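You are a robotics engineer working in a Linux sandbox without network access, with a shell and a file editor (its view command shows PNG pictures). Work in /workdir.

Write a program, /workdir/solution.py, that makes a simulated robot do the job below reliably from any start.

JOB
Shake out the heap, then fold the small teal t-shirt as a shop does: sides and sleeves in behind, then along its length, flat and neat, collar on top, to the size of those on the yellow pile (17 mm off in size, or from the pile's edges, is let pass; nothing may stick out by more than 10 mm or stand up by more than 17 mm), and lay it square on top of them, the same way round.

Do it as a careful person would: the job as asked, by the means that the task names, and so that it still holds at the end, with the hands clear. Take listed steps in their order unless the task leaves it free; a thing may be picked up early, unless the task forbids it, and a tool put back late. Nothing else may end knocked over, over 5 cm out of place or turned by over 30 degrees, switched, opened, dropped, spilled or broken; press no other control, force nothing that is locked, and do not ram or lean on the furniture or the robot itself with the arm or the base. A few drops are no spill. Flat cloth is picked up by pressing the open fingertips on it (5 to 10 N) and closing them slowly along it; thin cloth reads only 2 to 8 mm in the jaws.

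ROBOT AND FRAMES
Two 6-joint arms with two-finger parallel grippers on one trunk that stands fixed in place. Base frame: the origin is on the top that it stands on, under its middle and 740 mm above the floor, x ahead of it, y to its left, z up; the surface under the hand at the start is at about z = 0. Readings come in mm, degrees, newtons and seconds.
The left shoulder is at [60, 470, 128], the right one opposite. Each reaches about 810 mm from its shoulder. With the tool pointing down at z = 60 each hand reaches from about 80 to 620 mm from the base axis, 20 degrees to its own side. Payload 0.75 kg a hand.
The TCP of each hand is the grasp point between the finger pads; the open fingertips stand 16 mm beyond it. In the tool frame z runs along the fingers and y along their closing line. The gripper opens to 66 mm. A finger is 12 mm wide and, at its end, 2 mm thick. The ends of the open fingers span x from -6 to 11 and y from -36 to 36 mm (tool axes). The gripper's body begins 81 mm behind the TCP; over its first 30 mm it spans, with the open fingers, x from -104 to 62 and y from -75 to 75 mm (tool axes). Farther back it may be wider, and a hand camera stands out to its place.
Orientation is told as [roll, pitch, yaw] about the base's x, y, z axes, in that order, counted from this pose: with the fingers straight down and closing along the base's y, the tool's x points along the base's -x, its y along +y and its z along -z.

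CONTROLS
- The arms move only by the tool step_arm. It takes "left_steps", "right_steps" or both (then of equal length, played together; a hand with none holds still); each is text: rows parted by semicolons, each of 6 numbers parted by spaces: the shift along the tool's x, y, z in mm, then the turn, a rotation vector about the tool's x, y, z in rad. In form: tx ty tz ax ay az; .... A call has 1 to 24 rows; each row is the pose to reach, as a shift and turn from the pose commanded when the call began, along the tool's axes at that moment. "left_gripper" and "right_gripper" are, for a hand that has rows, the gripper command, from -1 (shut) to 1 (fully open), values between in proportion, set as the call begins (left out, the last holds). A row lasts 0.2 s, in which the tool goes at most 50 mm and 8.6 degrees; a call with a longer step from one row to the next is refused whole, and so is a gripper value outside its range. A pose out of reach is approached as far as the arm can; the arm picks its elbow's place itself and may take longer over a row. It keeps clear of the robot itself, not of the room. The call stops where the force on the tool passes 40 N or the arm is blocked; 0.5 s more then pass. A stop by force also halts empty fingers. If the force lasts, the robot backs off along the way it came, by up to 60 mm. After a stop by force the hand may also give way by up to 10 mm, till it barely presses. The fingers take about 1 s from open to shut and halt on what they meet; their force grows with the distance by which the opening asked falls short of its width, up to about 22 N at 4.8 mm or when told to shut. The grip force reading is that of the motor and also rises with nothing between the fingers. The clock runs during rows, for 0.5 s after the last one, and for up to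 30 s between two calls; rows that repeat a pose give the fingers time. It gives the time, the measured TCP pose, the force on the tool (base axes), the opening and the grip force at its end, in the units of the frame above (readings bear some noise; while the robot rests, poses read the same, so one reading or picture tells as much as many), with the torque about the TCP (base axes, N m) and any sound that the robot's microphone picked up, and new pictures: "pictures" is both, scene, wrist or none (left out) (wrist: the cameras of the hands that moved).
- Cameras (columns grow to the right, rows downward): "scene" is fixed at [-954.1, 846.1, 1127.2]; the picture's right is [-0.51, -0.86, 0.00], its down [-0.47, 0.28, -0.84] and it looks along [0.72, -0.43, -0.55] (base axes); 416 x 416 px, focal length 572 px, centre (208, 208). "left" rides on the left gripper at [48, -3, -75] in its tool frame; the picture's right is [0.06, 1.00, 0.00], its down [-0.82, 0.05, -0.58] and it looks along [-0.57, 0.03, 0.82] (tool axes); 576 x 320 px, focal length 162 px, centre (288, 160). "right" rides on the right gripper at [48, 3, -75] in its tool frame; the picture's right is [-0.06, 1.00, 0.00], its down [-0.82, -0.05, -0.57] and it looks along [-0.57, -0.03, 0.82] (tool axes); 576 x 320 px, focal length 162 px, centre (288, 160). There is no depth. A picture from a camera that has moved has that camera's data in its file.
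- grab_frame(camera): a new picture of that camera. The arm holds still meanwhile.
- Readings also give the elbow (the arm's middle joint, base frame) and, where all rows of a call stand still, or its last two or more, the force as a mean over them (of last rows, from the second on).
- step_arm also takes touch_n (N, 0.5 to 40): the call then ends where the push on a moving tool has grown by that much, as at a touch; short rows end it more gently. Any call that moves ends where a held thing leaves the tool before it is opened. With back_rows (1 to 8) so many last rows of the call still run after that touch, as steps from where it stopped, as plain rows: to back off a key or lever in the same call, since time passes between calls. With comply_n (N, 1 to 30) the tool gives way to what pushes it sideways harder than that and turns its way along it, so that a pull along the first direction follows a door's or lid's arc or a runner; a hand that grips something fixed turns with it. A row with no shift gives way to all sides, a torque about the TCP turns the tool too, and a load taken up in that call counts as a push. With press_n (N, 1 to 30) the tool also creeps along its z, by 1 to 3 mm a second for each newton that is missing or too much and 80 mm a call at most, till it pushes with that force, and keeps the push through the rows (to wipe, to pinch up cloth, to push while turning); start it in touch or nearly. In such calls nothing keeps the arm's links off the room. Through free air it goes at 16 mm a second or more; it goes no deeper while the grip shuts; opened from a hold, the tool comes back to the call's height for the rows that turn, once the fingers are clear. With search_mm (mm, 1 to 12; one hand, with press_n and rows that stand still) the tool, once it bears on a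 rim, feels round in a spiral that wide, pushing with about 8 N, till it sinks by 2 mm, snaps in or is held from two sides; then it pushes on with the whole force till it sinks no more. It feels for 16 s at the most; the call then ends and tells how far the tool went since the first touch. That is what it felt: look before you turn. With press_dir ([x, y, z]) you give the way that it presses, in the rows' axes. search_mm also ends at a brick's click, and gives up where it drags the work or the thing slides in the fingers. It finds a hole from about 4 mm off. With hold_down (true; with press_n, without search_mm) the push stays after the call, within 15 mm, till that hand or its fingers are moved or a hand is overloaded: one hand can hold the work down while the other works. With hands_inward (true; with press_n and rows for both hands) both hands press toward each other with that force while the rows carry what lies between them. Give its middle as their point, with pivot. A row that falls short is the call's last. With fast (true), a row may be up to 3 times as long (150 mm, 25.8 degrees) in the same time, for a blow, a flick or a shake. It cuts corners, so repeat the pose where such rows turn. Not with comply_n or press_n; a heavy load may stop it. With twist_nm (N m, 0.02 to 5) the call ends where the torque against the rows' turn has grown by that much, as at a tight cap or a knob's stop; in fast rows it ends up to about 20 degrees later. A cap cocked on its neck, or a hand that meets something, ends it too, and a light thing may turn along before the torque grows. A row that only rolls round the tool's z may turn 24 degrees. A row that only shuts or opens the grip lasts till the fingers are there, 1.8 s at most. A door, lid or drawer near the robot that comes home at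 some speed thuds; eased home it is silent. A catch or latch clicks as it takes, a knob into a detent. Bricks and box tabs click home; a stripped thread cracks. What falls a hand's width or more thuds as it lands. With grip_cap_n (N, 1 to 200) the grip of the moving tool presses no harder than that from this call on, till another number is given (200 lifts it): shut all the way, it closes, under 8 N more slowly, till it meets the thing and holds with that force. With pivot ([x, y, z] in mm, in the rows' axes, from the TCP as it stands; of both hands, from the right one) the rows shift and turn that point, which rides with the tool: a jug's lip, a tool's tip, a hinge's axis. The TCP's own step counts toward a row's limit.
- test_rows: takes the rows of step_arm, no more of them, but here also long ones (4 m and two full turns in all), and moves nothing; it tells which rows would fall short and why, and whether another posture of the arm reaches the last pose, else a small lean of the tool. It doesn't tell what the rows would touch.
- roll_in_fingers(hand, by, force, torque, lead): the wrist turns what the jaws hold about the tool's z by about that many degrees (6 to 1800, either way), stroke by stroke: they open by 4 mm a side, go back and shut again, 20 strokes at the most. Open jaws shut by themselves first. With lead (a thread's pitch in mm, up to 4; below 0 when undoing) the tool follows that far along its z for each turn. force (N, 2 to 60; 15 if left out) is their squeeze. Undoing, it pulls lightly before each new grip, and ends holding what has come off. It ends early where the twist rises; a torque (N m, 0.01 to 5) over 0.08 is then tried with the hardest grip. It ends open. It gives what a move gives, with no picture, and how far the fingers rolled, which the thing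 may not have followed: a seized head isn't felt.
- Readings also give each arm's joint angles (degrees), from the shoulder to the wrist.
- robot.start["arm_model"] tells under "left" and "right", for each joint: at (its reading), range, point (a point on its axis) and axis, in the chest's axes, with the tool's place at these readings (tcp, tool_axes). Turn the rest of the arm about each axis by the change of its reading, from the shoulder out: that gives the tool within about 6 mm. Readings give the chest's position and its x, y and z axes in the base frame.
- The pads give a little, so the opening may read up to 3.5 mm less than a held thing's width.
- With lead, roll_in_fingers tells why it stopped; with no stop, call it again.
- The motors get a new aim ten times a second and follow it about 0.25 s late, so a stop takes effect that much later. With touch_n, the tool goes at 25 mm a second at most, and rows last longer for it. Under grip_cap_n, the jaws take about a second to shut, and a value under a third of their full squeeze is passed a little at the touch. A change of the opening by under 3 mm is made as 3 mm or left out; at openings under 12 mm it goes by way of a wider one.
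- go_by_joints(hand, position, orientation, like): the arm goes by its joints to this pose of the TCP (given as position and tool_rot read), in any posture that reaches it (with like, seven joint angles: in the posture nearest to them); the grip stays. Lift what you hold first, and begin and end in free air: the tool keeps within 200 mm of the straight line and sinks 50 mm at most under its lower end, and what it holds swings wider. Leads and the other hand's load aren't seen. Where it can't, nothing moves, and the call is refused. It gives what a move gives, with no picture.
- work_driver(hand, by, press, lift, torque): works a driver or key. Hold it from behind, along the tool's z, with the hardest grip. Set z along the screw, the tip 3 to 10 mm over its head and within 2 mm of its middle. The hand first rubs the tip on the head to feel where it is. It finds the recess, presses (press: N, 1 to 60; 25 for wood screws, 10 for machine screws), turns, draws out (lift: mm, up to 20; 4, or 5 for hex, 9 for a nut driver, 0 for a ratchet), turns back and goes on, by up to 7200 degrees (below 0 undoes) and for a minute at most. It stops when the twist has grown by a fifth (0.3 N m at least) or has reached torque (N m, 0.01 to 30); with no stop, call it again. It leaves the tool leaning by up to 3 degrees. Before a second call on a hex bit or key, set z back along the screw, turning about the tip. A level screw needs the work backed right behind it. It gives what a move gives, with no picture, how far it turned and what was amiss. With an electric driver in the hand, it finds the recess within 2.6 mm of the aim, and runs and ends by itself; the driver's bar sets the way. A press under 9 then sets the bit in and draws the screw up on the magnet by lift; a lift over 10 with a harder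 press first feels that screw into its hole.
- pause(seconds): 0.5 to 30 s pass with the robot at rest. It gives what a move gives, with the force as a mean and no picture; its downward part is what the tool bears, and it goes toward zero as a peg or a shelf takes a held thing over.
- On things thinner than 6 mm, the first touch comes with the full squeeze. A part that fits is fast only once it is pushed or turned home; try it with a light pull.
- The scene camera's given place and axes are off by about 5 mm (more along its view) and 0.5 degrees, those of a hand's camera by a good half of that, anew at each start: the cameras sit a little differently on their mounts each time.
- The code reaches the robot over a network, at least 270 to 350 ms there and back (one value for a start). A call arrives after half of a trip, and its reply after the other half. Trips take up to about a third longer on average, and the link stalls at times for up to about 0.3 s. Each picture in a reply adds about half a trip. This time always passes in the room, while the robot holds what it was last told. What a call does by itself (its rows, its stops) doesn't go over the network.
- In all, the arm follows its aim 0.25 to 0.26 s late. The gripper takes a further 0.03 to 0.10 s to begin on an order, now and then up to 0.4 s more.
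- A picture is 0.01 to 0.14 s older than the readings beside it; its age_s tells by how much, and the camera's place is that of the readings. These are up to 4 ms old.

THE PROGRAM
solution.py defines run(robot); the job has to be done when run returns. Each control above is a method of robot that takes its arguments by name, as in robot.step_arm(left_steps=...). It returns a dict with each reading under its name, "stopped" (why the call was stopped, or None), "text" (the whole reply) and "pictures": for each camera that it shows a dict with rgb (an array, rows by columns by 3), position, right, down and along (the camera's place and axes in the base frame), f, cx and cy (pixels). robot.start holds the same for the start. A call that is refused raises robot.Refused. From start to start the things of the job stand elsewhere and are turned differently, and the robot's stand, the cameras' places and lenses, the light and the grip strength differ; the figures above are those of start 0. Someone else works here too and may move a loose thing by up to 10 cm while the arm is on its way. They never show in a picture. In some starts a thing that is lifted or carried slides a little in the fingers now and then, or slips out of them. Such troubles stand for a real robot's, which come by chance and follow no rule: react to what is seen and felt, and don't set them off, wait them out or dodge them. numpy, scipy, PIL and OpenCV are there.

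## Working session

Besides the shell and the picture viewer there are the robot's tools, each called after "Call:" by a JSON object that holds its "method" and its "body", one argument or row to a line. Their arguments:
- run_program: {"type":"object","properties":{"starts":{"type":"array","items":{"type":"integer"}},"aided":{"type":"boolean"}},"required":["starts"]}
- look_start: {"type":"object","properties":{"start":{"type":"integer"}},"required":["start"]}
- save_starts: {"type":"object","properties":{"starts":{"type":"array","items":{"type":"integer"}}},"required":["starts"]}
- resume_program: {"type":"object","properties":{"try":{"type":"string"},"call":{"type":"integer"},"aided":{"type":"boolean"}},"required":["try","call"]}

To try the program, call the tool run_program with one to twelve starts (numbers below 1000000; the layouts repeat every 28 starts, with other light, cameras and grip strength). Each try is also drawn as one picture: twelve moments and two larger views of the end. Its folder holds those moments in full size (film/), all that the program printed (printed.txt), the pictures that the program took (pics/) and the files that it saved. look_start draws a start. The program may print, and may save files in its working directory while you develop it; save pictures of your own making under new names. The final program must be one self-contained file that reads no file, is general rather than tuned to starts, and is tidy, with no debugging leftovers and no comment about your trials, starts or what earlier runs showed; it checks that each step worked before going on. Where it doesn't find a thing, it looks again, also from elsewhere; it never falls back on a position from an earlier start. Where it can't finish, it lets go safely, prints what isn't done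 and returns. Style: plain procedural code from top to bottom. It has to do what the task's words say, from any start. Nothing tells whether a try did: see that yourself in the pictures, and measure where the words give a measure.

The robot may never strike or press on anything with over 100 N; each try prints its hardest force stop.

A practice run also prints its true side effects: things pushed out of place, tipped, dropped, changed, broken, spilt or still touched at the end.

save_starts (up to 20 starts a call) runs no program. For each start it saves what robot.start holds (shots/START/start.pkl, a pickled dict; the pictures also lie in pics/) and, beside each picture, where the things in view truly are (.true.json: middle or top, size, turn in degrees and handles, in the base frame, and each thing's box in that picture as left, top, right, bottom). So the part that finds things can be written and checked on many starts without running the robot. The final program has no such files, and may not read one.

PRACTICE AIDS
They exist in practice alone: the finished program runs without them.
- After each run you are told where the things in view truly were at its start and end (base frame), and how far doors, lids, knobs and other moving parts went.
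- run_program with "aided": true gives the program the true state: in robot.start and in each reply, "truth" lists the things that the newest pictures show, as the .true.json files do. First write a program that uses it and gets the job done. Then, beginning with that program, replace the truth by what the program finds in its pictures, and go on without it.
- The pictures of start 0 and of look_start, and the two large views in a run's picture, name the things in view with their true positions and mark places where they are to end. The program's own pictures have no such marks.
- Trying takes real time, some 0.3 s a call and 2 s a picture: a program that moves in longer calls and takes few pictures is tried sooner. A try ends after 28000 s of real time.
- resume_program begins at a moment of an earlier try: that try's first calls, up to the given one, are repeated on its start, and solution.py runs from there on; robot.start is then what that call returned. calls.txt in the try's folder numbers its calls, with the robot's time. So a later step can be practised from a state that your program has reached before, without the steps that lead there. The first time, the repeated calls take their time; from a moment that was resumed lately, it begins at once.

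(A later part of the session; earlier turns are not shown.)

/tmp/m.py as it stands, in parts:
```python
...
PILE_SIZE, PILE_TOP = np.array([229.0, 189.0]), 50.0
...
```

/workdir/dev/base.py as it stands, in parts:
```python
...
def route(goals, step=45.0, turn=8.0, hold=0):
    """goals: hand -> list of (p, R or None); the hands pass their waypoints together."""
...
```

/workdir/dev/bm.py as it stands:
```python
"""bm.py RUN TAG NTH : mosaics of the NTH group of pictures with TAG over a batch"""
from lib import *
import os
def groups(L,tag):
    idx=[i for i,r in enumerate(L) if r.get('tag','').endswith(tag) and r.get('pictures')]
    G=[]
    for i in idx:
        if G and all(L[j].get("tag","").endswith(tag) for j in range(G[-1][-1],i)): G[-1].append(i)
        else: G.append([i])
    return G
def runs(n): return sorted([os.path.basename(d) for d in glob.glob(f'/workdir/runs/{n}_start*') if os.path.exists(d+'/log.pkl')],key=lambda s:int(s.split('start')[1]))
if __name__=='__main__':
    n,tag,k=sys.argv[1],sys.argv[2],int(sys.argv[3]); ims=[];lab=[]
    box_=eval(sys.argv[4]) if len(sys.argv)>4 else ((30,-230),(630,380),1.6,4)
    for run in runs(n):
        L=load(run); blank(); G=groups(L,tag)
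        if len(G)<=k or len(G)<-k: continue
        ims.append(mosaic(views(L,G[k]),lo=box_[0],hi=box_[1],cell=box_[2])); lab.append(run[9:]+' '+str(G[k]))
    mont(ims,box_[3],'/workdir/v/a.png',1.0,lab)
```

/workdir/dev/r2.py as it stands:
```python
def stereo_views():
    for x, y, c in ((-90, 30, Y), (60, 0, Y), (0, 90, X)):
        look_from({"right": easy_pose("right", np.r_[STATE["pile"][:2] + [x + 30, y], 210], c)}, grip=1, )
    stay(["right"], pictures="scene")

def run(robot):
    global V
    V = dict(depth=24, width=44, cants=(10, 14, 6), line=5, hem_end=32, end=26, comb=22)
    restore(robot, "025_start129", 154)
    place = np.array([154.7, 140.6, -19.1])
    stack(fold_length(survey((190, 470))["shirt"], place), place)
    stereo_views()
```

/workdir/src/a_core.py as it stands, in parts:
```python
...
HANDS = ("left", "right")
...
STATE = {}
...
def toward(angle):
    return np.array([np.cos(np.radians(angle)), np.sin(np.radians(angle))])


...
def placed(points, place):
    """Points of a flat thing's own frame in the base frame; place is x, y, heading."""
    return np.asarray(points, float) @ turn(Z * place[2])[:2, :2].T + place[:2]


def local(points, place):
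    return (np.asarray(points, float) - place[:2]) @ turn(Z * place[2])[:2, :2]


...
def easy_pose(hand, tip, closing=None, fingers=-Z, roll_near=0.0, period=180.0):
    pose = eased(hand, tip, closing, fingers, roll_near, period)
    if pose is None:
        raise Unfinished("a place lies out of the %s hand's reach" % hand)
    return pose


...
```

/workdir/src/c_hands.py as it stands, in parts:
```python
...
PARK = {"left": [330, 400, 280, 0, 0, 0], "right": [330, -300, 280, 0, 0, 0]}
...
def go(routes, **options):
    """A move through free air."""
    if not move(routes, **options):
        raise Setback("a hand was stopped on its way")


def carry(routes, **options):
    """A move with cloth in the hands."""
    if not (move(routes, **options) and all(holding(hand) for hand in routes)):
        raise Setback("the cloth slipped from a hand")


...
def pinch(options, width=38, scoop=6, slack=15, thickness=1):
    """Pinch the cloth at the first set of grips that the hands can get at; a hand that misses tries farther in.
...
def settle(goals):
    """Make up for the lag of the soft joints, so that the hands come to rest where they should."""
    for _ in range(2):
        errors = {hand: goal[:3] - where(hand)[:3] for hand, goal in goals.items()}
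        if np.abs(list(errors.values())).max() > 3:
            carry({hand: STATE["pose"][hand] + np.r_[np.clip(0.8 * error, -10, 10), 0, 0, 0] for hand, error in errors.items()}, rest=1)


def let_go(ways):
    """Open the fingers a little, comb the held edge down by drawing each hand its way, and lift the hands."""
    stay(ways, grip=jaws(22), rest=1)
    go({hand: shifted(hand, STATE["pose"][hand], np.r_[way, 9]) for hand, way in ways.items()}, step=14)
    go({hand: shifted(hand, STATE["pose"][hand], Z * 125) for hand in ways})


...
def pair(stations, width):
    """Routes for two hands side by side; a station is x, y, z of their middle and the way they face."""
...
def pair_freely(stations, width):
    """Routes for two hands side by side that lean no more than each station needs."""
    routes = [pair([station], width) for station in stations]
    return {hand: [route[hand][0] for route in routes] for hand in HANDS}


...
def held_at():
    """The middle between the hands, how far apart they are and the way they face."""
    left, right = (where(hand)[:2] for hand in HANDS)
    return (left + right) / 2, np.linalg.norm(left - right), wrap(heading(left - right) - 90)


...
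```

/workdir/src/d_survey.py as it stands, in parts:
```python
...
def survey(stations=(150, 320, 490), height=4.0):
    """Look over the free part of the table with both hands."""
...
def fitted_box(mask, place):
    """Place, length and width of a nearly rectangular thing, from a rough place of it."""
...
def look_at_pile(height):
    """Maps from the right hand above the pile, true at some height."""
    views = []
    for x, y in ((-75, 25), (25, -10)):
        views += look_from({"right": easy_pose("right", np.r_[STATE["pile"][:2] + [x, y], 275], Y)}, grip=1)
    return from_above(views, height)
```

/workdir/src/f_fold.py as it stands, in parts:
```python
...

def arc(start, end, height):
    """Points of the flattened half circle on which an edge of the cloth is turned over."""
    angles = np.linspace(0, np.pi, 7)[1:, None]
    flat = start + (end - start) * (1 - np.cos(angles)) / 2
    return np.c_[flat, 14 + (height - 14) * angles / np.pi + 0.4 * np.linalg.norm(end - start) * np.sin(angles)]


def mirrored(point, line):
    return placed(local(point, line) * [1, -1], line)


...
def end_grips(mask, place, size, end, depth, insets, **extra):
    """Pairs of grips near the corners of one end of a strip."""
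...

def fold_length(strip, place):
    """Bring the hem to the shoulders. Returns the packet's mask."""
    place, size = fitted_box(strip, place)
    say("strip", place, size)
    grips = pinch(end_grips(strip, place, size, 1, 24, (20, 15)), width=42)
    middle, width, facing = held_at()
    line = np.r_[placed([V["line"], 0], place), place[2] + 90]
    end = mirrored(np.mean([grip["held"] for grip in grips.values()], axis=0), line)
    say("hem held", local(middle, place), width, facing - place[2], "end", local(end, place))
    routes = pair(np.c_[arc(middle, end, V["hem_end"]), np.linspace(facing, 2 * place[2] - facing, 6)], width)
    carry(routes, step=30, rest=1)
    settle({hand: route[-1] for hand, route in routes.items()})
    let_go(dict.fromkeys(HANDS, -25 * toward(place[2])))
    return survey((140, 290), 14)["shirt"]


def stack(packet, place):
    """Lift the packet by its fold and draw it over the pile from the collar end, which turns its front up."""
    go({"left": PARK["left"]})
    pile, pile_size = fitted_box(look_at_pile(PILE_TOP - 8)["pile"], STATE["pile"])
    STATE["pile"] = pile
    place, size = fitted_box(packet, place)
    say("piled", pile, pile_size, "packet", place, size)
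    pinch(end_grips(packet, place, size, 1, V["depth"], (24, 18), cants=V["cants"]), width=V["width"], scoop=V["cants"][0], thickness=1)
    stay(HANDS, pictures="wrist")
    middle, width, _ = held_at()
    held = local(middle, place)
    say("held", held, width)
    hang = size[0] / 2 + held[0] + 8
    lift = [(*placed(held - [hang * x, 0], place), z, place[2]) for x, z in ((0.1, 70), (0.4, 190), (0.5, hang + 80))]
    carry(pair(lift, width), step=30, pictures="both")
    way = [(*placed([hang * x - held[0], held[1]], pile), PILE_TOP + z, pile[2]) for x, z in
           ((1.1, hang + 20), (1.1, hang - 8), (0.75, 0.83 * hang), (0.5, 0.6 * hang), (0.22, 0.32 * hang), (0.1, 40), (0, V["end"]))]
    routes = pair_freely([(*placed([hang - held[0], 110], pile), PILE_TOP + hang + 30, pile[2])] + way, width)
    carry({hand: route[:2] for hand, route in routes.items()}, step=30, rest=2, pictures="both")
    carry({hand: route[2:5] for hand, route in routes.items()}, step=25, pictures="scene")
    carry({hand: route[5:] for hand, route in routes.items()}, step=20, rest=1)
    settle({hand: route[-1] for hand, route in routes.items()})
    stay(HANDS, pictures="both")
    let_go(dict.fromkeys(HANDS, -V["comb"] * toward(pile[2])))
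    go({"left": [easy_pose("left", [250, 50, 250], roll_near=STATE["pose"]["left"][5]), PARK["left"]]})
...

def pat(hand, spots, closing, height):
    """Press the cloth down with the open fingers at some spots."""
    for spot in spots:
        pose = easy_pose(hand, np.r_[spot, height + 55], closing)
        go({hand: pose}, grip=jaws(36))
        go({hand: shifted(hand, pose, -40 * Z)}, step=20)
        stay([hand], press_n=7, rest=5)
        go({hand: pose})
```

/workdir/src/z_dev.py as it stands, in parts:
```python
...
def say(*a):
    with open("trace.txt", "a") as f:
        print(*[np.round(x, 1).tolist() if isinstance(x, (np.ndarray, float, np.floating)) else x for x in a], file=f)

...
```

View /workdir/v/a.png

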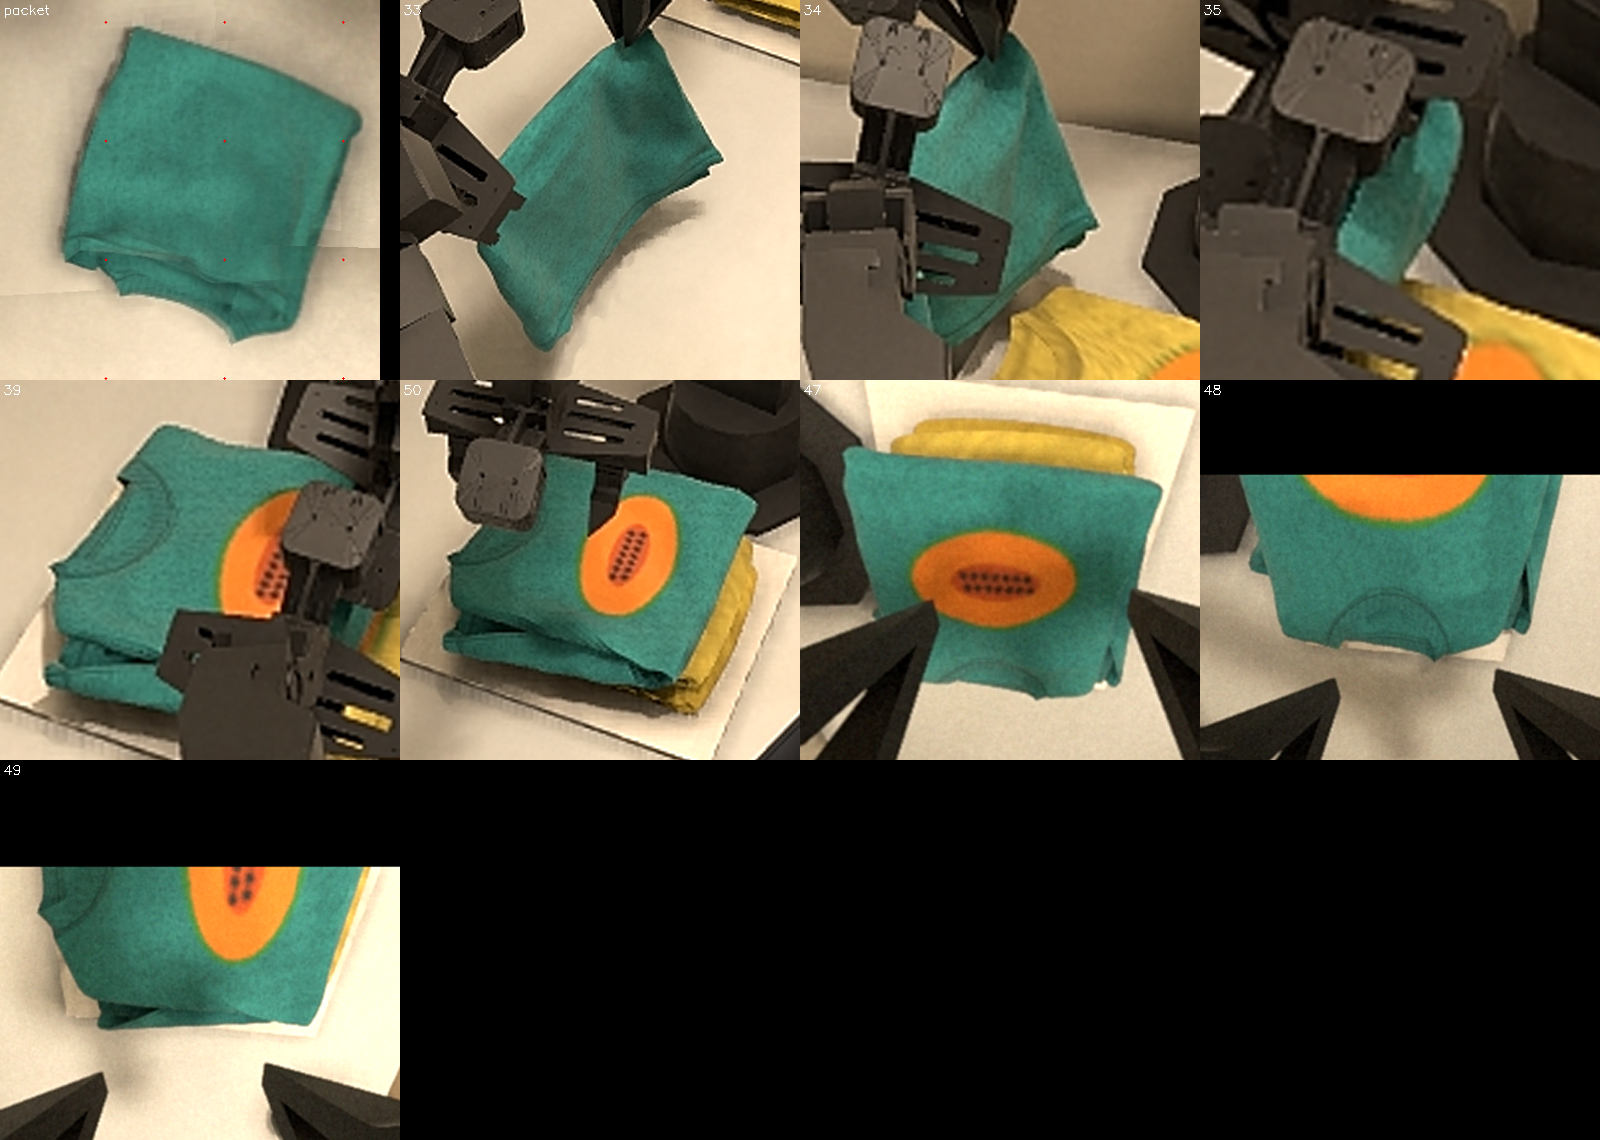

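```bash
cd /workdir; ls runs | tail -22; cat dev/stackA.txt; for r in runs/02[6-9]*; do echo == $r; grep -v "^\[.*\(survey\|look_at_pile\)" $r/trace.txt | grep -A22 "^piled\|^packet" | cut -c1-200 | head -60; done
```

```text
020_start123
021_start123
022_start123
023_start123
024_start123
025_start124
025_start125
025_start126
025_start127
025_start128
025_start129
025_start130
025_start131
025_start132
025_start133
025_start134
025_start135
026_start129
027_start135
028_start129
029_start129
030_start129
def stack(packet, place):
    """Lift the packet by its collar end and lay it on the pile, which turns its front up."""
    go({"left": PARK["left"]})
    pile, pile_size = fitted_box(look_at_pile(PILE_TOP - 8)["pile"], STATE["pile"])
    STATE["pile"] = pile
    place, size = fitted_box(packet, place)
    say("piled", pile, pile_size, "packet", place, size)
    pinch(end_grips(packet, place, size, -1, V["depth"], (26, 20, 14), cants=V["cants"]), width=V["width"], scoop=V["cants"][0], thickness=10)
    stay(HANDS, pictures="wrist")
    middle, width, _ = held_at()
    held = local(middle, place)
    say("held", held, width)
    hang = size[0] / 2 - held[0]
    lift = [(*placed(held + [hang * x, 0], place), z, place[2]) for x, z in ((0.1, 70), (0.5, 190), (0.9, 300))]
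    carry(pair(lift, width), step=30, pictures="both")
    start, end = -FOLDED_SIZE[0] / 2 + 4, -held[0]
    way = [(*placed([start + x * (end - start), -held[1]], pile), PILE_TOP + z, pile[2]) for x, z in
           ((0, hang + 30), (0, hang + 8), (0.25, 0.85 * hang), (0.5, 0.62 * hang + 6), (0.8, 64), (1, V["end"]))]
    routes = pair_freely([(280, -40, 300, pile[2] / 2), (*placed([20, 70], pile), 290, pile[2]), (*placed([-60, 30], pile), 275, pile[2])] + way, width)
    carry({hand: route[:4] for hand, route in routes.items()}, step=30, rest=3, pictures="both")
    carry({hand: route[4:] for hand, route in routes.items()}, step=20, rest=1)
    settle({hand: route[-1] for hand, route in routes.items()})
    stay(HANDS, pictures="both")
    let_go(dict.fromkeys(HANDS, 30 * toward(pile[2])))
    go({"left": PARK["left"]})
    say("laid", *fitted_box(look_at_pile(PILE_TOP + 18)["shirt"], pile))


== runs/026_start129
== runs/027_start135
== runs/028_start129
== runs/029_start129
piled [132.0, -253.8, -8.4] [207.7, 175.3] packet [267.6, 116.3, -19.6] [212.2, 216.7]
[21] stack>pinch t=459.1 real=174 l:[224, 216, 129, 18, 2, 51] F[1, 0, 3] o51.9 g0 r:[165, 61, 123, 24, -19, 8] F[0, -7, -1] o52.0 g0 
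[22] stack>pinch>nip t=461.2 real=177 l:[206, 222, 35, 18, 2, 52] F[1, 0, 3] o51.9 g0 r:[149, 76, 37, 25, -19, 8] F[0, 1, 3] o52.0 g0 
[23] stack>pinch>nip t=462.8 real=186 l:[208, 221, 11, 18, 2, 53] F[-2, 2, 10] o52.1 g1 r:[147, 77, 20, 26, -19, 7] F[-2, -9, 18] o50.6 g0 
[24] stack>pinch>nip t=464.3 real=194 l:[208, 221, 11, 17, 2, 52] F[-4, 2, 5] o52.1 g0 r:[148, 76, 20, 26, -19, 9] F[1, 10, 8] o51.8 g0 
[25] stack>pinch>nip t=465.8 real=207 l:[214, 223, 10, 17, 2, 53] F[-2, 3, 1] o51.9 g0 r:[148, 76, 20, 27, -19, 9] F[-1, 3, 6] o52.1 g0 
[26] stack>pinch>nip t=467.4 real=219 l:[215, 223, 10, 17, 2, 53] F[-6, 9, 11] o52.4 g2 r:[148, 76, 20, 27, -19, 9] F[-2, 5, 7] o52.4 g1 
[27] stack>pinch>nip t=468.9 real=229 l:[215, 223, 11, 17, 2, 53] F[-3, 5, 2] o52.0 g0 r:[148, 75, 19, 27, -18, 9] F[-4, 7, 8] o52.5 g2 
[28] stack>pinch>nip t=470.4 real=255 l:[226, 219, 7, 17, 2, 53] F[-8, 10, 10] o26.5 g2 r:[149, 72, 16, 27, -18, 9] F[-8, 7, 9] o26.1 g2 
[29] stack>pinch>nip t=472.4 real=273 l:[240, 212, 7, 18, 2, 53] F[-4, 3, 6] o4.5 g22 r:[182, 62, 15, 26, -19, 7] F[-2, 6, 9] o3.3 g33 
[30] stack t=473.6 real=282 l:[240, 212, 7, 18, 2, 53] F[-4, 3, 7] o4.5 g21 r:[182, 61, 15, 26, -19, 8] F[-1, 4, 10] o3.3 g33 
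      T [[231, 207, 16], [180, 65, 13], [275, 150, 12], [279, 79, 25]] neck [184.0, 121.0, 4.0] top 42.0 open 0.3
held [-59.8, 0.5] 162.1
[31] stack t=477.7 real=312 l:[375, 163, 297, 3, -7, 65] F[-7, 6, -5] o4.4 g21 r:[326, 11, 289, 29, 4, -8] F[-4, -7, -6] o3.2 g33 
      T [[370, 154, 307], [305, 26, 284], [276, 152, 14], [282, 81, 27]] neck [189.0, 114.0, 2.0] top 316.0 open 0.2
[32] stack t=485.3 real=354 l:[32, -156, 244, 39, 1, 5] F[0, 2, 1] o4.3 g21 r:[12, -316, 241, -29, 0, 23] F[0, 1, 3] o3.2 g33 
      T [[31, -159, 258], [-7, -316, 223], [207, -136, 16], [125, -132, 30]] neck [172.0, -52.0, 2.0] top 265.0 open 0.3
[33] stack t=490.1 real=389 l:[197, -180, 72, 29, 0, 18] F[-2, 10, 1] o4.3 g20 r:[179, -341, 68, -14, 5, -34] F[3, 3, 0] o3.1 g33 
[34] stack>settle t=491.4 real=399 l:[200, -184, 75, 29, 0, 18] F[-2, 7, 1] o4.3 g20 r:[177, -344, 71, -14, 5, -34] F[0, 2, -4] o3.1 g33 
[35] stack>settle t=492.7 real=408 l:[203, -183, 75, 29, 0, 18] F[-4, 13, 0] o4.3 g21 r:[179, -344, 76, -15, 5, -34] F[-1, -2, -3] o3.1 g33 
[36] stack t=493.9 real=418 l:[203, -183, 76, 29, 0, 18] F[-2, 12, -1] o4.3 g21 r:[179, -344, 76, -15, 5, -34] F[-1, -1, -3] o3.1 g33 
      T [[200, -189, 89], [174, -331, 84], [208, -137, 14], [126, -132, 28]] neck [172.0, -52.0, 2.0] top 99.0 open 0.3
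[37] stack>let_go t=495.9 real=431 l:[204, -183, 76, 30, 0, 18] F[0, -2, 3] o22.3 g0 r:[179, -344, 76, -15, 5, -34] F[-1, 0, -2] o22.1 g0 grep: runs/026_start129/trace.txt: No such file or directory
grep: runs/027_start135/trace.txt: No such file or directory
```

```bash
cd /workdir; ls runs/026_start129 runs/027_start135 runs/028_start129 runs/029_start129 runs/029_start129/pics; for r in runs/02[0-4]*; do echo == $r; grep -n "^piled\|^packet\|^held" $r/trace.txt | head -3; done; grep -l "^held" runs/025*/trace.txt; cat dev/nips.py; cat dev/fz.py; cat dev/sk.py
```

```text
runs/026_start129:
calls.txt
film
film.png
pics
printed.txt
solution.py

runs/027_start135:
calls.txt
film
film.png
pics
printed.txt
solution.py

runs/028_start129:
calls.txt
film
film.png
log.pkl
pics
printed.txt
solution.py
trace.txt

runs/029_start129:
calls.txt
film
film.png
log.pkl
pics
printed.txt
solution.py
trace.txt

runs/029_start129/pics:
193_left.json
193_left.png
193_right.json
193_right.png
194_left.json
194_left.png
194_right.json
194_right.png
195_left.json
195_left.png
195_right.json
195_right.png
208_left.json
208_left.png
208_right.json
208_right.png
209_left.json
209_left.png
209_right.json
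209_right.png
213_right.json
213_right.png
215_right.json
215_right.png
226_left.json
226_left.png
226_right.json
226_right.png
227_left.json
227_left.png
227_right.json
227_right.png
227_scene.json
227_scene.png
228_left.json
228_left.png
228_right.json
228_right.png
228_scene.json
228_scene.png
232_left.json
232_left.png
232_right.json
232_right.png
232_scene.json
232_scene.png
237_right.json
237_right.png
239_right.json
239_right.png
240_right.json
240_right.png
241_right.json
241_right.png
243_right.json
243_right.png
244_scene.json
244_scene.png
== runs/020_start112
== runs/020_start113
== runs/020_start114
== runs/020_start115
== runs/020_start116
== runs/020_start117
== runs/020_start118
== runs/020_start119
== runs/020_start120
== runs/020_start121
== runs/020_start122
== runs/020_start123
== runs/021_start123
== runs/022_start123
== runs/023_start123
== runs/024_start123
runs/025_start126/trace.txt
runs/025_start129/trace.txt
runs/025_start130/trace.txt
runs/025_start135/trace.txt
"""nips.py NNN: landing of the inner finger along the inward way, relative to its target"""
from bm import *
for run in runs(sys.argv[1]):
    L=load(run); blank(); i=0
    while i<len(L):
        if not L[i].get('tag','').endswith('nip'): i+=1; continue
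        j=i
        while L[j]['args'].get('left_gripper',L[j]['args'].get('right_gripper'))!=-1: j+=1
        for h in HANDS:
            if h+'_steps' not in L[i]['args']: continue
            def W(k):
                STATE['reply']=L[k]; STATE['offsets']=L[k]['offsets']; STATE['pose'][h]=np.zeros(6); return where(h)
            def row(k): return reading(h,L[k-1])[1]@np.array(L[k]['args'][h+'_steps'].split(';')[-1].split(),float)[:3]
            inw=unit(row(j)*[1,1,0]); p0=W(i); ax=frame(h,p0)[1]
            w=L[i][h+'_opening']/2
            tgt=(p0[:3]+row(i+1))@inw+4
            cant=np.degrees(np.arcsin(ax[2,1]*np.sign(ax[:,1]@inw)))
            rad=unit(np.r_[p0[:2]-SHOULDER[h][:2],0])
            tag=L[i]['tag'].split('>'); tag=[t for t in tag if t not in('pinch','nip','turn_over','spread','lay_better')][-1][-11:]
            print(run[-3:],i,tag,h[0],'d%d'%np.linalg.norm(p0[:2]-SHOULDER[h][:2]),'rad%+.1f'%(rad@inw),'cant%d'%cant,'x',[int(W(k)[:3]@inw-tgt) for k in range(i,j)],int(W(j)[:3]@inw-tgt-w),'z',[int(W(k)[2]) for k in (i+1,j-1,j)],'o',L[j][h+'_opening'],L[j+1][h+'_opening'])
        i=j+1
"""fz.py RUNDIR a b : finger tips (shirt frame if READY) for calls a..b"""
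from bm import *
def show(run,a,b):
  L=load(run); blank()
  R=[l for l in open(f'../runs/{run}/trace.txt') if l.startswith('READY')]
  place=np.array(eval(R[-1][6:])) if R else np.zeros(3)
  for i,r in enumerate(L):
    if a<=i<=b and 'offsets' in r:
        STATE['reply']=r; STATE['offsets']=r['offsets']; out=[]
        for h in HANDS:
            if h+'_steps' in r['args']:
                STATE['pose'][h]=np.zeros(6); p=where(h); ax=frame(h,p)[1]; w=r[h+'_opening']/2+1
                f=[p[:3]+s*w*ax[:,1] for s in(1,-1)]
                out.append(h[0]+' '+' '.join(str(np.r_[local(q[:2],place),q[2]].round().astype(int).tolist()).replace(' ','') for q in f)+' c%.0f Fz%.0f o%.1f'%(abs(ax[2,0])*6,r[h+'_contact_force'][2],r[h+'_opening']))
        print(i,r['tag'][-12:],*out)
if __name__=='__main__': show(sys.argv[1],int(sys.argv[2]),int(sys.argv[3]))
"""sk.py RUNDIR: packet mosaic, scene pictures while stacking, pile views"""
from bm import *
run=sys.argv[1]; L=load(run); blank(); ims=[];lab=[]
def fit(im): 
    s=min(400/im.shape[1],380/im.shape[0]); im=cv2.resize(im,None,fx=s,fy=s,interpolation=cv2.INTER_CUBIC)
    return cv2.copyMakeBorder(im,0,380-im.shape[0],0,400-im.shape[1],cv2.BORDER_CONSTANT)
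G=[g for g in groups(L,'survey') if 'length' in L[g[0]]['tag']]
if G: ims.append(fit(mosaic(views(L,G[-1]),14,(100,-30),(420,290),0.8))); lab.append('packet')
def crop(p,R0=45):
    im=np.clip(bgr(p)*1.4,0,255).astype(np.uint8); t=grown(colours(p['rgb'])['teal'],9); r,k=np.nonzero(largest(t))
    cy,cx=(r.min()+r.max())/2,(k.min()+k.max())/2; R=max(R0,max(np.ptp(r),np.ptp(k))*0.6)
    return cv2.warpAffine(im,np.float32([[200/R,0,200-200/R*cx],[0,200/R,190-200/R*cy]]),(400,380),flags=cv2.INTER_CUBIC)
for i,r in enumerate(L):
    if i and 'scene' in (r.get('pictures') or {}): ims.append(crop(r['pictures']['scene'])); lab.append('%d'%i)
for i,r in enumerate(L):
    if r.get('tag','').endswith('stereo_views') and 'right' in (r.get('pictures') or {}): ims.append(crop(r['pictures']['right'])); lab.append('%d'%i)
mont(ims,4,'/workdir/v/a.png',1.0,lab)
```

```bash
cd /workdir; for f in $(grep -l "^held" runs/02[0-8]*/trace.txt); do echo == $f; grep -B14 -A4 "^held" $f | cut -c1-190; done
```

```text
== runs/025_start126/trace.txt
[181] stack>pinch>nip t=432.8 real=3903 l:[199, 251, 10, 17, -9, 50] F[0, -1, 12] o49.9 g0 r:[153, 120, 22, 19, -21, -3] F[1, 2, 10] o49.1 g0 
[182] stack>pinch>nip t=435.1 real=3948 l:[216, 246, 12, 17, -10, 50] F[-4, 0, 12] o3.5 g33 r:[175, 115, 12, 19, -20, -2] F[-2, -8, 8] o0.0 g25 
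MISSED right
[183] stack>pinch t=436.4 real=3971 r:[177, 109, 16, 17, -21, -3] F[0, -2, -3] o0.0 g25 
[184] stack>pinch>nip t=437.6 real=3991 r:[165, 113, 23, 17, -21, -3] F[1, -2, 5] o58.1 g0 
[185] stack>pinch>nip t=438.9 real=4009 r:[151, 120, 24, 18, -21, -2] F[0, -9, 1] o62.0 g0 
[186] stack>pinch>nip t=440.3 real=4022 r:[151, 122, 24, 18, -21, -3] F[-2, -13, 6] o62.0 g0 
[187] stack>pinch>nip t=441.8 real=4032 r:[151, 122, 23, 18, -20, -2] F[-3, -11, 8] o62.0 g0 
[188] stack>pinch>nip t=443.3 real=4042 r:[152, 122, 23, 18, -20, -2] F[-4, -6, 5] o62.4 g0 
[189] stack>pinch>nip t=444.8 real=4051 r:[152, 122, 23, 18, -20, -2] F[-7, 3, 9] o62.4 g1 
[190] stack>pinch>nip t=446.2 real=4060 r:[152, 121, 23, 18, -20, -1] F[-7, 8, 7] o62.8 g1 
[191] stack>pinch>nip t=448.7 real=4076 r:[216, 110, 15, 18, -20, -2] F[-2, -9, 6] o2.3 g33 !!gaps -2 48 40 
[192] stack t=449.7 real=4084 l:[217, 246, 13, 17, -10, 50] F[-2, 0, 8] o3.5 g33 r:[217, 110, 15, 19, -21, -2] F[-2, -5, 5] o2.3 g33 !!gaps -2 47 41 
      T [[210, 248, 24], [237, 124, 39], [279, 181, 10], [279, 193, 22]] neck [195.0, 177.0, 11.0] top 51.0 open 0.3
held [-57.0, 4.4]
[193] stack t=453.7 real=4116 l:[380, 201, 298, 14, -29, 63] F[-6, 2, -4] o2.7 g33 r:[341, 73, 275, 39, -1, -9] F[2, 3, -2] o2.3 g33 
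      T [[379, 206, 309], [420, 266, 34], [377, 167, 173], [322, 152, 47]] neck [306.0, 80.0, 237.0] top 309.0 open 0.2
[194] stack t=460.4 real=4219 l:[50, -100, 250, 47, -7, 0] F[0, 6, -1] o2.7 g33 r:[49, -236, 254, -4, 11, 2] F[0, 4, 2] o2.3 g33 
      T [[54, -94, 263], [180, -25, 24], [79, -145, 145], [84, -161, 51]] neck [28.0, -215.0, 213.0] top 271.0 open 0.2
== runs/025_start129/trace.txt
[174] stack>look_at_pile t=452.4 real=3786 r:[153, -227, 283, -1, -1, 69] F[-3, -4, -4] o66.0 g0 
      T [[200, 210, 10], [162, 89, 7], [263, 156, 11], [263, 85, 25]] neck [168.0, 133.0, 2.0] top 38.0 open 0.3
piled [132.7, -253.5, -8.5] [207.2, 174.7] packet [265.8, 115.2, -17.9] [219.4, 211.1]
[175] stack>pinch t=456.9 real=3792 l:[219, 210, 126, 17, -9, 47] F[0, -1, 3] o49.6 g0 r:[159, 65, 118, 14, -23, 8] F[0, -9, -2] o50.0 g0 
[176] stack>pinch>nip t=458.9 real=3801 l:[201, 216, 28, 17, -9, 47] F[1, 0, 2] o49.6 g0 r:[146, 76, 33, 15, -23, 7] F[1, 1, 2] o50.0 g0 
[177] stack>pinch>nip t=460.4 real=3824 l:[202, 213, 8, 17, -9, 48] F[-1, 4, 15] o49.7 g0 r:[143, 76, 21, 15, -23, 6] F[-1, -4, 16] o48.7 g0 
[178] stack>pinch>nip t=461.9 real=3845 l:[202, 213, 8, 17, -9, 48] F[-1, 3, 6] o49.6 g0 r:[144, 75, 22, 16, -23, 7] F[0, 3, 9] o49.3 g0 
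[179] stack>pinch>nip t=463.4 real=3871 l:[203, 213, 8, 17, -9, 48] F[-3, 4, 9] o49.5 g0 r:[144, 75, 22, 16, -23, 8] F[-1, 9, 8] o49.7 g0 
[180] stack>pinch>nip t=464.9 real=3895 l:[204, 212, 8, 17, -9, 48] F[-3, 2, 6] o49.4 g0 r:[144, 75, 21, 16, -23, 8] F[-2, 10, 8] o49.8 g0 
[181] stack>pinch>nip t=466.4 real=3915 l:[205, 212, 8, 17, -9, 48] F[-5, 5, 10] o49.5 g0 r:[144, 75, 21, 16, -23, 8] F[-4, 11, 8] o50.2 g0 
[182] stack>pinch>nip t=468.0 real=3936 l:[205, 212, 8, 17, -9, 48] F[-3, 2, 7] o49.4 g0 r:[144, 74, 21, 16, -23, 8] F[-6, 12, 7] o50.4 g2 
[183] stack>pinch>nip t=470.3 real=3954 l:[227, 204, 10, 17, -10, 47] F[-4, 2, 8] o4.3 g33 r:[182, 59, 17, 16, -23, 7] F[-2, 7, 9] o2.2 g33 
[184] stack t=471.5 real=3962 l:[228, 204, 11, 17, -10, 47] F[-4, 2, 7] o4.3 g33 r:[182, 59, 18, 16, -23, 7] F[-3, 2, 7] o2.2 g33 
      T [[226, 204, 10], [182, 80, 10], [267, 155, 11], [272, 84, 24]] neck [178.0, 122.0, 4.0] top 37.0 open 0.3
held [-63.2, -3.3]
[185] stack t=475.6 real=3984 l:[373, 160, 296, 7, -14, 62] F[-5, 5, -6] o4.2 g33 r:[326, 14, 294, 29, 4, -10] F[-5, -8, -6] o2.0 g32 
      T [[373, 156, 295], [294, 41, 274], [267, 155, 13], [274, 84, 26]] neck [177.0, 122.0, 2.0] top 312.0 open 0.3
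[186] stack t=481.1 real=4014 l:[144, -126, 285, 41, -18, 13] F[4, -9, 2] o4.1 g33 r:[122, -275, 298, -6, 12, -8] F[0, -2, -4] o1.6 g33 STOP stopped in row 16 (right hand): the arm was block
      T [[146, -128, 287], [88, -263, 267], [220, -110, 11], [155, -132, 32]] neck [161.0, -34.0, 2.0] top 299.0 open 0.2
== runs/025_start130/trace.txt
[159] stack t=401.4 real=3432 l:[328, 398, 276, 0, 0, 0] F[5, -2, 4] o65.8 g0 
[160] stack>look_at_pile t=404.1 real=3436 r:[93, -259, 281, -7, -1, 81] F[2, 5, 2] o66.1 g0 
      T [[202, 207, 25], [162, 98, 17], [287, 164, 18], [283, 100, 28]] neck [169.0, 151.0, 2.0] top 52.0 open 0.3
[161] stack>look_at_pile t=406.2 real=3439 r:[190, -205, 283, -1, -1, 64] F[-3, -4, -3] o66.1 g0 
      T [[202, 207, 25], [162, 98, 17], [287, 164, 18], [283, 100, 28]] neck [169.0, 151.0, 2.0] top 52.0 open 0.3
piled [170.8, -203.1, -12.5] [215.5, 173.7] packet [268.1, 122.2, -18.3] [221.3, 217.9]
[162] stack>pinch t=410.9 real=3446 l:[218, 204, 128, 11, -2, 48] F[0, -1, 3] o50.0 g0 r:[158, 86, 115, 8, -29, -3] F[1, -12, -2] o50.0 g0 
[163] stack>pinch>nip t=412.8 real=3449 l:[199, 207, 31, 11, -2, 48] F[0, 0, 2] o50.0 g0 r:[145, 89, 28, 2, -29, -1] F[0, -12, 0] o50.0 g0 
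[164] stack>pinch>nip t=414.3 real=3464 l:[201, 210, 5, 11, -2, 48] F[1, 0, 3] o50.0 g0 r:[141, 91, 15, -1, -29, 0] F[2, -12, 0] o50.0 g0 
[165] stack>pinch>nip t=415.8 real=3489 l:[201, 210, 5, 11, -2, 48] F[-6, 6, 13] o50.8 g2 r:[145, 91, 10, -1, -29, 0] F[-1, 4, 7] o49.7 g0 
[166] stack>pinch>nip t=417.2 real=3516 l:[205, 210, 5, 10, -2, 48] F[-4, 2, 4] o50.0 g0 r:[145, 91, 10, -1, -29, 1] F[-1, -13, 4] o49.7 g0 
[167] stack>pinch>nip t=419.5 real=3568 l:[231, 201, 6, 11, -2, 49] F[-4, 4, 9] o3.1 g33 r:[170, 88, 1, 0, -29, 0] F[-2, 9, 10] o2.4 g33 
[168] stack t=420.6 real=3593 l:[231, 201, 6, 11, -2, 49] F[-5, 4, 9] o3.1 g33 r:[170, 88, 2, 0, -29, 1] F[-1, -10, 6] o2.4 g33 
      T [[225, 201, 13], [174, 98, 8], [293, 163, 17], [288, 99, 28]] neck [187.0, 151.0, 6.0] top 52.0 open 0.3
held [-71.3, -0.2]
[169] stack t=425.0 real=3692 l:[372, 153, 298, 11, -21, 61] F[-7, 4, -5] o3.1 g34 r:[334, 37, 289, 32, 3, -9] F[-3, -5, -5] o2.4 g33 
      T [[367, 153, 306], [430, 182, 115], [367, 146, 190], [362, 85, 162]] neck [327.0, 102.0, 297.0] top 316.0 open 0.1
[170] stack t=431.3 real=3785 l:[77, -119, 257, 46, -10, 11] F[0, -6, 2] o2.8 g32 r:[53, -239, 268, -4, -1, 14] F[-1, 4, 4] o2.4 g34 
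      T [[75, -115, 262], [151, -73, 58], [72, -138, 147], [96, -195, 121]] neck [45.0, -174.0, 262.0] top 286.0 open 0.2
== runs/025_start135/trace.txt
[185] stack>look_at_pile t=467.7 real=4057 r:[178, -206, 283, -1, -1, 66] F[-2, -4, -3] o65.8 g0 
      T [[168, 216, 2], [159, 95, 7], [273, 155, 14], [254, 95, 20]] neck [171.0, 149.0, 2.0] top 38.0 open 0.3
piled [151.0, -181.3, -16.1] [215.6, 173.7] packet [265.3, 120.3, -20.1] [214.3, 202.9]
[186] stack>pinch t=472.6 real=4061 l:[194, 228, 122, 18, 9, 65] F[0, 0, 2] o49.7 g0 r:[171, 79, 118, 22, -25, 8] F[0, -7, 0] o49.7 g0 
[187] stack>pinch>nip t=474.4 real=4062 l:[180, 236, 32, 18, 9, 66] F[0, -1, 3] o49.7 g0 r:[158, 92, 30, 23, -24, 8] F[0, 2, 2] o49.7 g0 
[188] stack>pinch>nip t=475.9 real=4067 l:[180, 234, 13, 18, 9, 66] F[1, 0, 4] o49.7 g0 r:[156, 90, 12, 24, -24, 8] F[-1, 1, 7] o49.5 g0 
[189] stack>pinch>nip t=477.4 real=4074 l:[183, 234, 10, 18, 9, 66] F[-6, 10, 17] o50.2 g1 r:[156, 90, 12, 24, -24, 8] F[-1, 0, 10] o49.1 g0 
[190] stack>pinch>nip t=478.9 real=4082 l:[187, 236, 10, 18, 9, 65] F[0, 2, -1] o49.7 g0 r:[156, 90, 13, 24, -25, 8] F[-1, 4, 8] o49.5 g0 
[191] stack>pinch>nip t=480.4 real=4092 l:[187, 236, 10, 18, 9, 65] F[-8, 10, 14] o50.2 g2 r:[156, 90, 13, 24, -25, 8] F[-3, 4, 7] o49.7 g0 
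[192] stack>pinch>nip t=481.9 real=4100 l:[187, 236, 10, 18, 9, 65] F[-2, 2, 0] o49.9 g0 r:[156, 90, 13, 24, -24, 8] F[-5, 8, 8] o49.9 g1 
[193] stack>pinch>nip t=483.4 real=4110 l:[187, 235, 10, 18, 9, 65] F[-8, 12, 20] o50.6 g3 r:[156, 90, 13, 25, -24, 9] F[-6, 10, 7] o50.4 g2 
[194] stack>pinch>nip t=485.8 real=4161 l:[208, 220, 7, 18, 9, 66] F[-3, 3, 6] o3.3 g33 r:[200, 73, 9, 24, -24, 7] F[-1, 4, 8] o4.2 g33 
[195] stack t=486.8 real=4186 l:[209, 219, 7, 18, 9, 65] F[-2, 4, 5] o3.3 g33 r:[201, 72, 10, 24, -25, 8] F[-1, -2, 6] o4.2 g33 
      T [[189, 217, 5], [197, 83, 13], [282, 152, 14], [267, 91, 19]] neck [188.0, 133.0, 4.0] top 41.0 open 0.3
held [-65.4, 3.4]
[196] stack t=491.0 real=4253 l:[368, 169, 296, 6, -14, 65] F[-6, 5, -6] o3.3 g33 r:[326, 25, 295, 29, 2, -7] F[-5, -9, -6] o3.7 g33 
      T [[352, 165, 301], [322, 34, 298], [307, 74, 157], [294, 128, 138]] neck [303.0, 1.0, 229.0] top 311.0 open 0.1
[197] stack t=497.2 real=4334 l:[67, -84, 246, 37, -10, 14] F[0, -9, 3] o3.3 g33 r:[28, -224, 258, -1, -1, 23] F[0, 3, 2] o3.7 g33 
      T [[50, -84, 254], [24, -213, 257], [23, -167, 122], [26, -136, 9]] neck [-9.0, -243.0, 191.0] top 276.0 open 0.1
```

```bash
cd /workdir; cp src/f_fold.py dev/f_fold_B.txt; python - <<'E'
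s=open('src/f_fold.py').read()
s=s.replace('''def arc(start, end, height):''','''def arc(start, end, height, rise=0.4):''').replace("+ 0.4 * np.linalg.norm(end - start) * np.sin(angles)]","+ rise * np.linalg.norm(end - start) * np.sin(angles)]")
a=s.index('def fold_length'); b=s.index('def pat(')
s=s[:a]+'''def fold_length(strip, place):
    """Roll the shoulders over to the hem, which brings the front up. Returns the packet's mask."""
    place, size = fitted_box(strip, place)
    say("strip", place, size)
    grips = pinch(end_grips(strip, place, size, -1, V["top_depth"], (20, 15)), width=V["top_width"])
    middle, width, facing = held_at()
    line = np.r_[placed([V["line"], 0], place), place[2] + 90]
    end = mirrored(np.mean([grip["held"] for grip in grips.values()], axis=0), line)
    say("top held", local(middle, place), width, facing - place[2], "end", local(end, place))
    routes = pair(np.c_[arc(middle, end, V["hem_end"], V["rise"]), np.linspace(facing, 2 * place[2] - facing, 6)], width)
    carry({hand: route[:3] for hand, route in routes.items()}, step=30, pictures="scene")
    carry({hand: route[3:] for hand, route in routes.items()}, step=30, rest=1)
    settle({hand: route[-1] for hand, route in routes.items()})
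    let_go(dict.fromkeys(HANDS, 25 * toward(place[2])))
    return survey((350, 500), 14)["shirt"]


def stack(packet, place):
    """Take the packet by its fold and draw it onto the pile from the collar end.

    Its far end trails on the table all the way, since the sides would swing open if it hung free.
    """
    go({"left": PARK["left"]})
    pile, pile_size = fitted_box(look_at_pile(PILE_TOP - 8)["pile"], STATE["pile"])
    STATE["pile"] = pile
    place, size = fitted_box(packet, place)
    say("piled", pile, pile_size, "packet", place, size)
    pinch(end_grips(packet, place, size, -1, V["depth"], (24, 18), cants=V["cants"]), width=V["width"], scoop=V["cants"][0], thickness=1)
    middle, width, facing = held_at()
    held = local(middle, place)
    say("held", held, width)
    high = V["high"]
    way = [(*placed(held + [x, 0], place), z, facing) for x, z in ((8, 60), (30, high))]
    way += [(*placed([x, y + held[1]], pile), z, pile[2]) for x, y, z in
            ((160, 170, high), (132, 0, high), (60, 0, high + 10), (-10, 0, high), (-60, 0, PILE_TOP + 45), (V["stop"], 0, PILE_TOP + V["end"]))]
    routes = pair_freely(way, width)
    carry({hand: route[:2] for hand, route in routes.items()}, step=25, pictures="both")
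    carry({hand: route[2:4] for hand, route in routes.items()}, step=25, pictures="both")
    carry({hand: route[4:6] for hand, route in routes.items()}, step=20, pictures="both")
    carry({hand: route[6:] for hand, route in routes.items()}, step=20, rest=1)
    settle({hand: route[-1] for hand, route in routes.items()})
    let_go(dict.fromkeys(HANDS, -V["comb"] * toward(pile[2])))
    go({"left": [easy_pose("left", [250, 50, 250], roll_near=STATE["pose"]["left"][5]), PARK["left"]]})
    say("laid", *fitted_box(look_at_pile(PILE_TOP + 18)["shirt"], pile))


'''+s[b:]
open('src/f_fold.py','w').write(s)
s=open('dev/r2.py').read()
s=s.replace('V = dict(depth=24, width=44, cants=(10, 14, 6), line=5, hem_end=32, end=26, comb=22)','V = dict(depth=24, width=44, cants=(10, 14, 6), line=10, hem_end=32, end=28, comb=22, top_depth=32, top_width=50, rise=0.27, high=130, stop=-95)')
open('dev/r2.py','w').write(s)
E
cat dev/dryZ.py; cat dev/fake.py; cat dev/dryall.sh
```

```text
import os
PILE=np.array(eval(os.environ.get("PILE","[185,-220,0]")),float)
def restore(robot,*a):
    begin(robot)
    STATE["pile"] = PILE.copy(); STATE["basket"]=np.array([350,500.,0])
    go({"left": easy_pose("left", [330, 230, 320], Y), "right": PARK["right"]})
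def from_above(views,height=0):
    import inspect
    names=[f.function for f in inspect.stack()]
    AX=folding_place()+[10,0,0]; SH=np.vstack([HALF_SHIRT,HALF_SHIRT[::-1]*[1,-1]])
    if "look_at_pile" in names: P=placed(box(222,184),PILE)
    elif "fold_length" in names: P=placed(np.clip(SH,[0,-91],[222,91]),AX)
    else: P=placed(np.clip(SH,[0,-90],[999,90]),AX)
    m=drawn(P, TABLE)>0
    return {"shirt":m,"footprint":m,"pile":m,"print":m&False}
"""Kinematic stand-in to catch code errors and bad postures."""
import sys, pickle, numpy as np, os
def capsules(G,h,q,Q):
    ch,b=G['joints'](h,q,Q); s,e,w=ch[0][0],ch[2][0],ch[3][0]
    P=[(p,35) for p in np.linspace(s,e,8)]+[(p,33) for p in np.linspace(e,w,8)]+[(p,38) for p in np.linspace(w,q-Q[:,2]*100,4)]
    P+=[(q+Q@np.array(v),r) for v,r in (((0,52,-95),25),((0,-52,-95),25),((-80,0,-105),28),((45,0,-90),22),((0,25,-45),20),((0,-25,-45),20),((0,0,0),14))]
    return np.array([p for p,_ in P]),np.array([r for _,r in P])
MAST=(np.vstack([np.linspace([0,0,100],[-160,0,570],16),[[0,0,20],[0,0,60],[-110,0,670]]]),np.r_[[18]*16,50,38,60])
def gap(a,b): return (np.linalg.norm(a[0][:,None]-b[0][None],axis=-1)-a[1][:,None]-b[1][None]).min()
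def dry(path, start, verbose=True):
    G={}; exec(compile(open(path).read(),path,'exec'),G)
    from scipy.spatial.transform import Rotation as Rot
    class Refused(Exception): pass
    class Fake:
        def __init__(s): s.start=start; s.r=dict(start); s.Refused=Refused
        def step_arm(s,**kw):
            r=s.r=dict(s.r); r['stopped']=None
            for k in list(r):
                if 'out of reach' in k: del r[k]
            T={}
            for h in G['HANDS']:
                p,R=G['reading'](h,r); T[h]=[(p,R)]
                if h+'_steps' not in kw: continue
                rows=[np.array(x.split(),float) for x in kw[h+'_steps'].split(';')]
                T[h]=[(p+R@v[:3],R@Rot.from_rotvec(v[3:]).as_matrix()) for v in rows]; q,Q=T[h][-1]
                r[h+'_position']=q.round(1).tolist(); r[h+'_tool_rot']=Rot.from_matrix(Q@G['DOWN']).as_euler('xyz',degrees=True).round(2).tolist()
                if h+'_gripper' in kw: r[h+'_opening']=max(3.0,(kw[h+'_gripper']+1)*33)
            W={}
            for i in range(len(rows)):
                C={}
                for h in G['HANDS']:
                    q,Q=T[h][min(i,len(T[h])-1)]; C[h]=c=capsules(G,h,q,Q)
                    ch,b=G['joints'](h,q,Q); d=np.linalg.norm(ch[3][0]-ch[0][0]); off=abs(ch[1][1]@Q[:,2])
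                    if d>598 or d<170 or b>124 or (b<17 and off>0.03): W[h+' reach']=(q.round(),round(d),round(b),round(off,2))
                    if gap(c,MAST)<20: W[h+' mast']=(q.round(),round(gap(c,MAST)))
                    if h=='right' and ch[2][0][1]<-505 and (ch[2][0]-ch[0][0])[:2]@G['unit']((ch[3][0]-ch[0][0])[:2])<-48: W['elbow']=(q.round(),ch[2][0].round())
                    if (c[0][:,1]-c[1]).min()<-570: W[h+' wall']=(q.round(),round((c[0][:,1]-c[1]).min()))
                    if (c[0][8:-1,2]-c[1][8:-1]).min()<3: W[h+' table']=(q.round(),round((c[0][8:-1,2]-c[1][8:-1]).min()))
                if gap(*C.values())<15: W['arms']=(q.round(),round(gap(*C.values())))
            if W: G['say']('   !!',W)
            r['t']+=0.8+0.2*len(rows)
            return r
        def grab_frame(s,**kw): return s.r
        def pause(s,**kw): return s.r
    d='/tmp/dry/%d'%os.getpid(); os.makedirs(d,exist_ok=True); os.chdir(d); open('trace.txt','w')
    G['run'](Fake())
    if verbose: print('\n'.join(l[:190] for l in open('trace.txt').read().split('\n') if not l.startswith('      T')))
if __name__=='__main__':
    L=pickle.load(open(f'/workdir/runs/{sys.argv[1]}/log.pkl','rb'))
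    dry('/workdir/solution.py',L[int(sys.argv[2])],len(sys.argv)<4)
cd /workdir; rm -rf /tmp/dry; mkdir -p /tmp/dry
python -c "
import numpy as np
for p in np.load('dev/piles.npy').round().astype(int).tolist()[::${2:-1}]: print(str(p).replace(' ',''))" | OMP_NUM_THREADS=1 xargs -P 2 -I{} sh -c 'PILE={} python dev/fake.py 015_start1 0 > "/tmp/dry/o_{}.txt" 2>&1'
for f in /tmp/dry/o_*.txt; do echo "$(basename "$f") $(grep READY "$f") $(grep -h '!!' "$f" | sed 's/ t=.*!!gaps/ /; s/^\[[0-9]*\] //; s/.*>\([a-z_]*>[a-z_]*\)/\1/' | tr '\n' ';' | cut -c1-${1:-200}) $(grep -h 'Error\|Unfinished\|Setback' "$f" | tail -1)"; done
```

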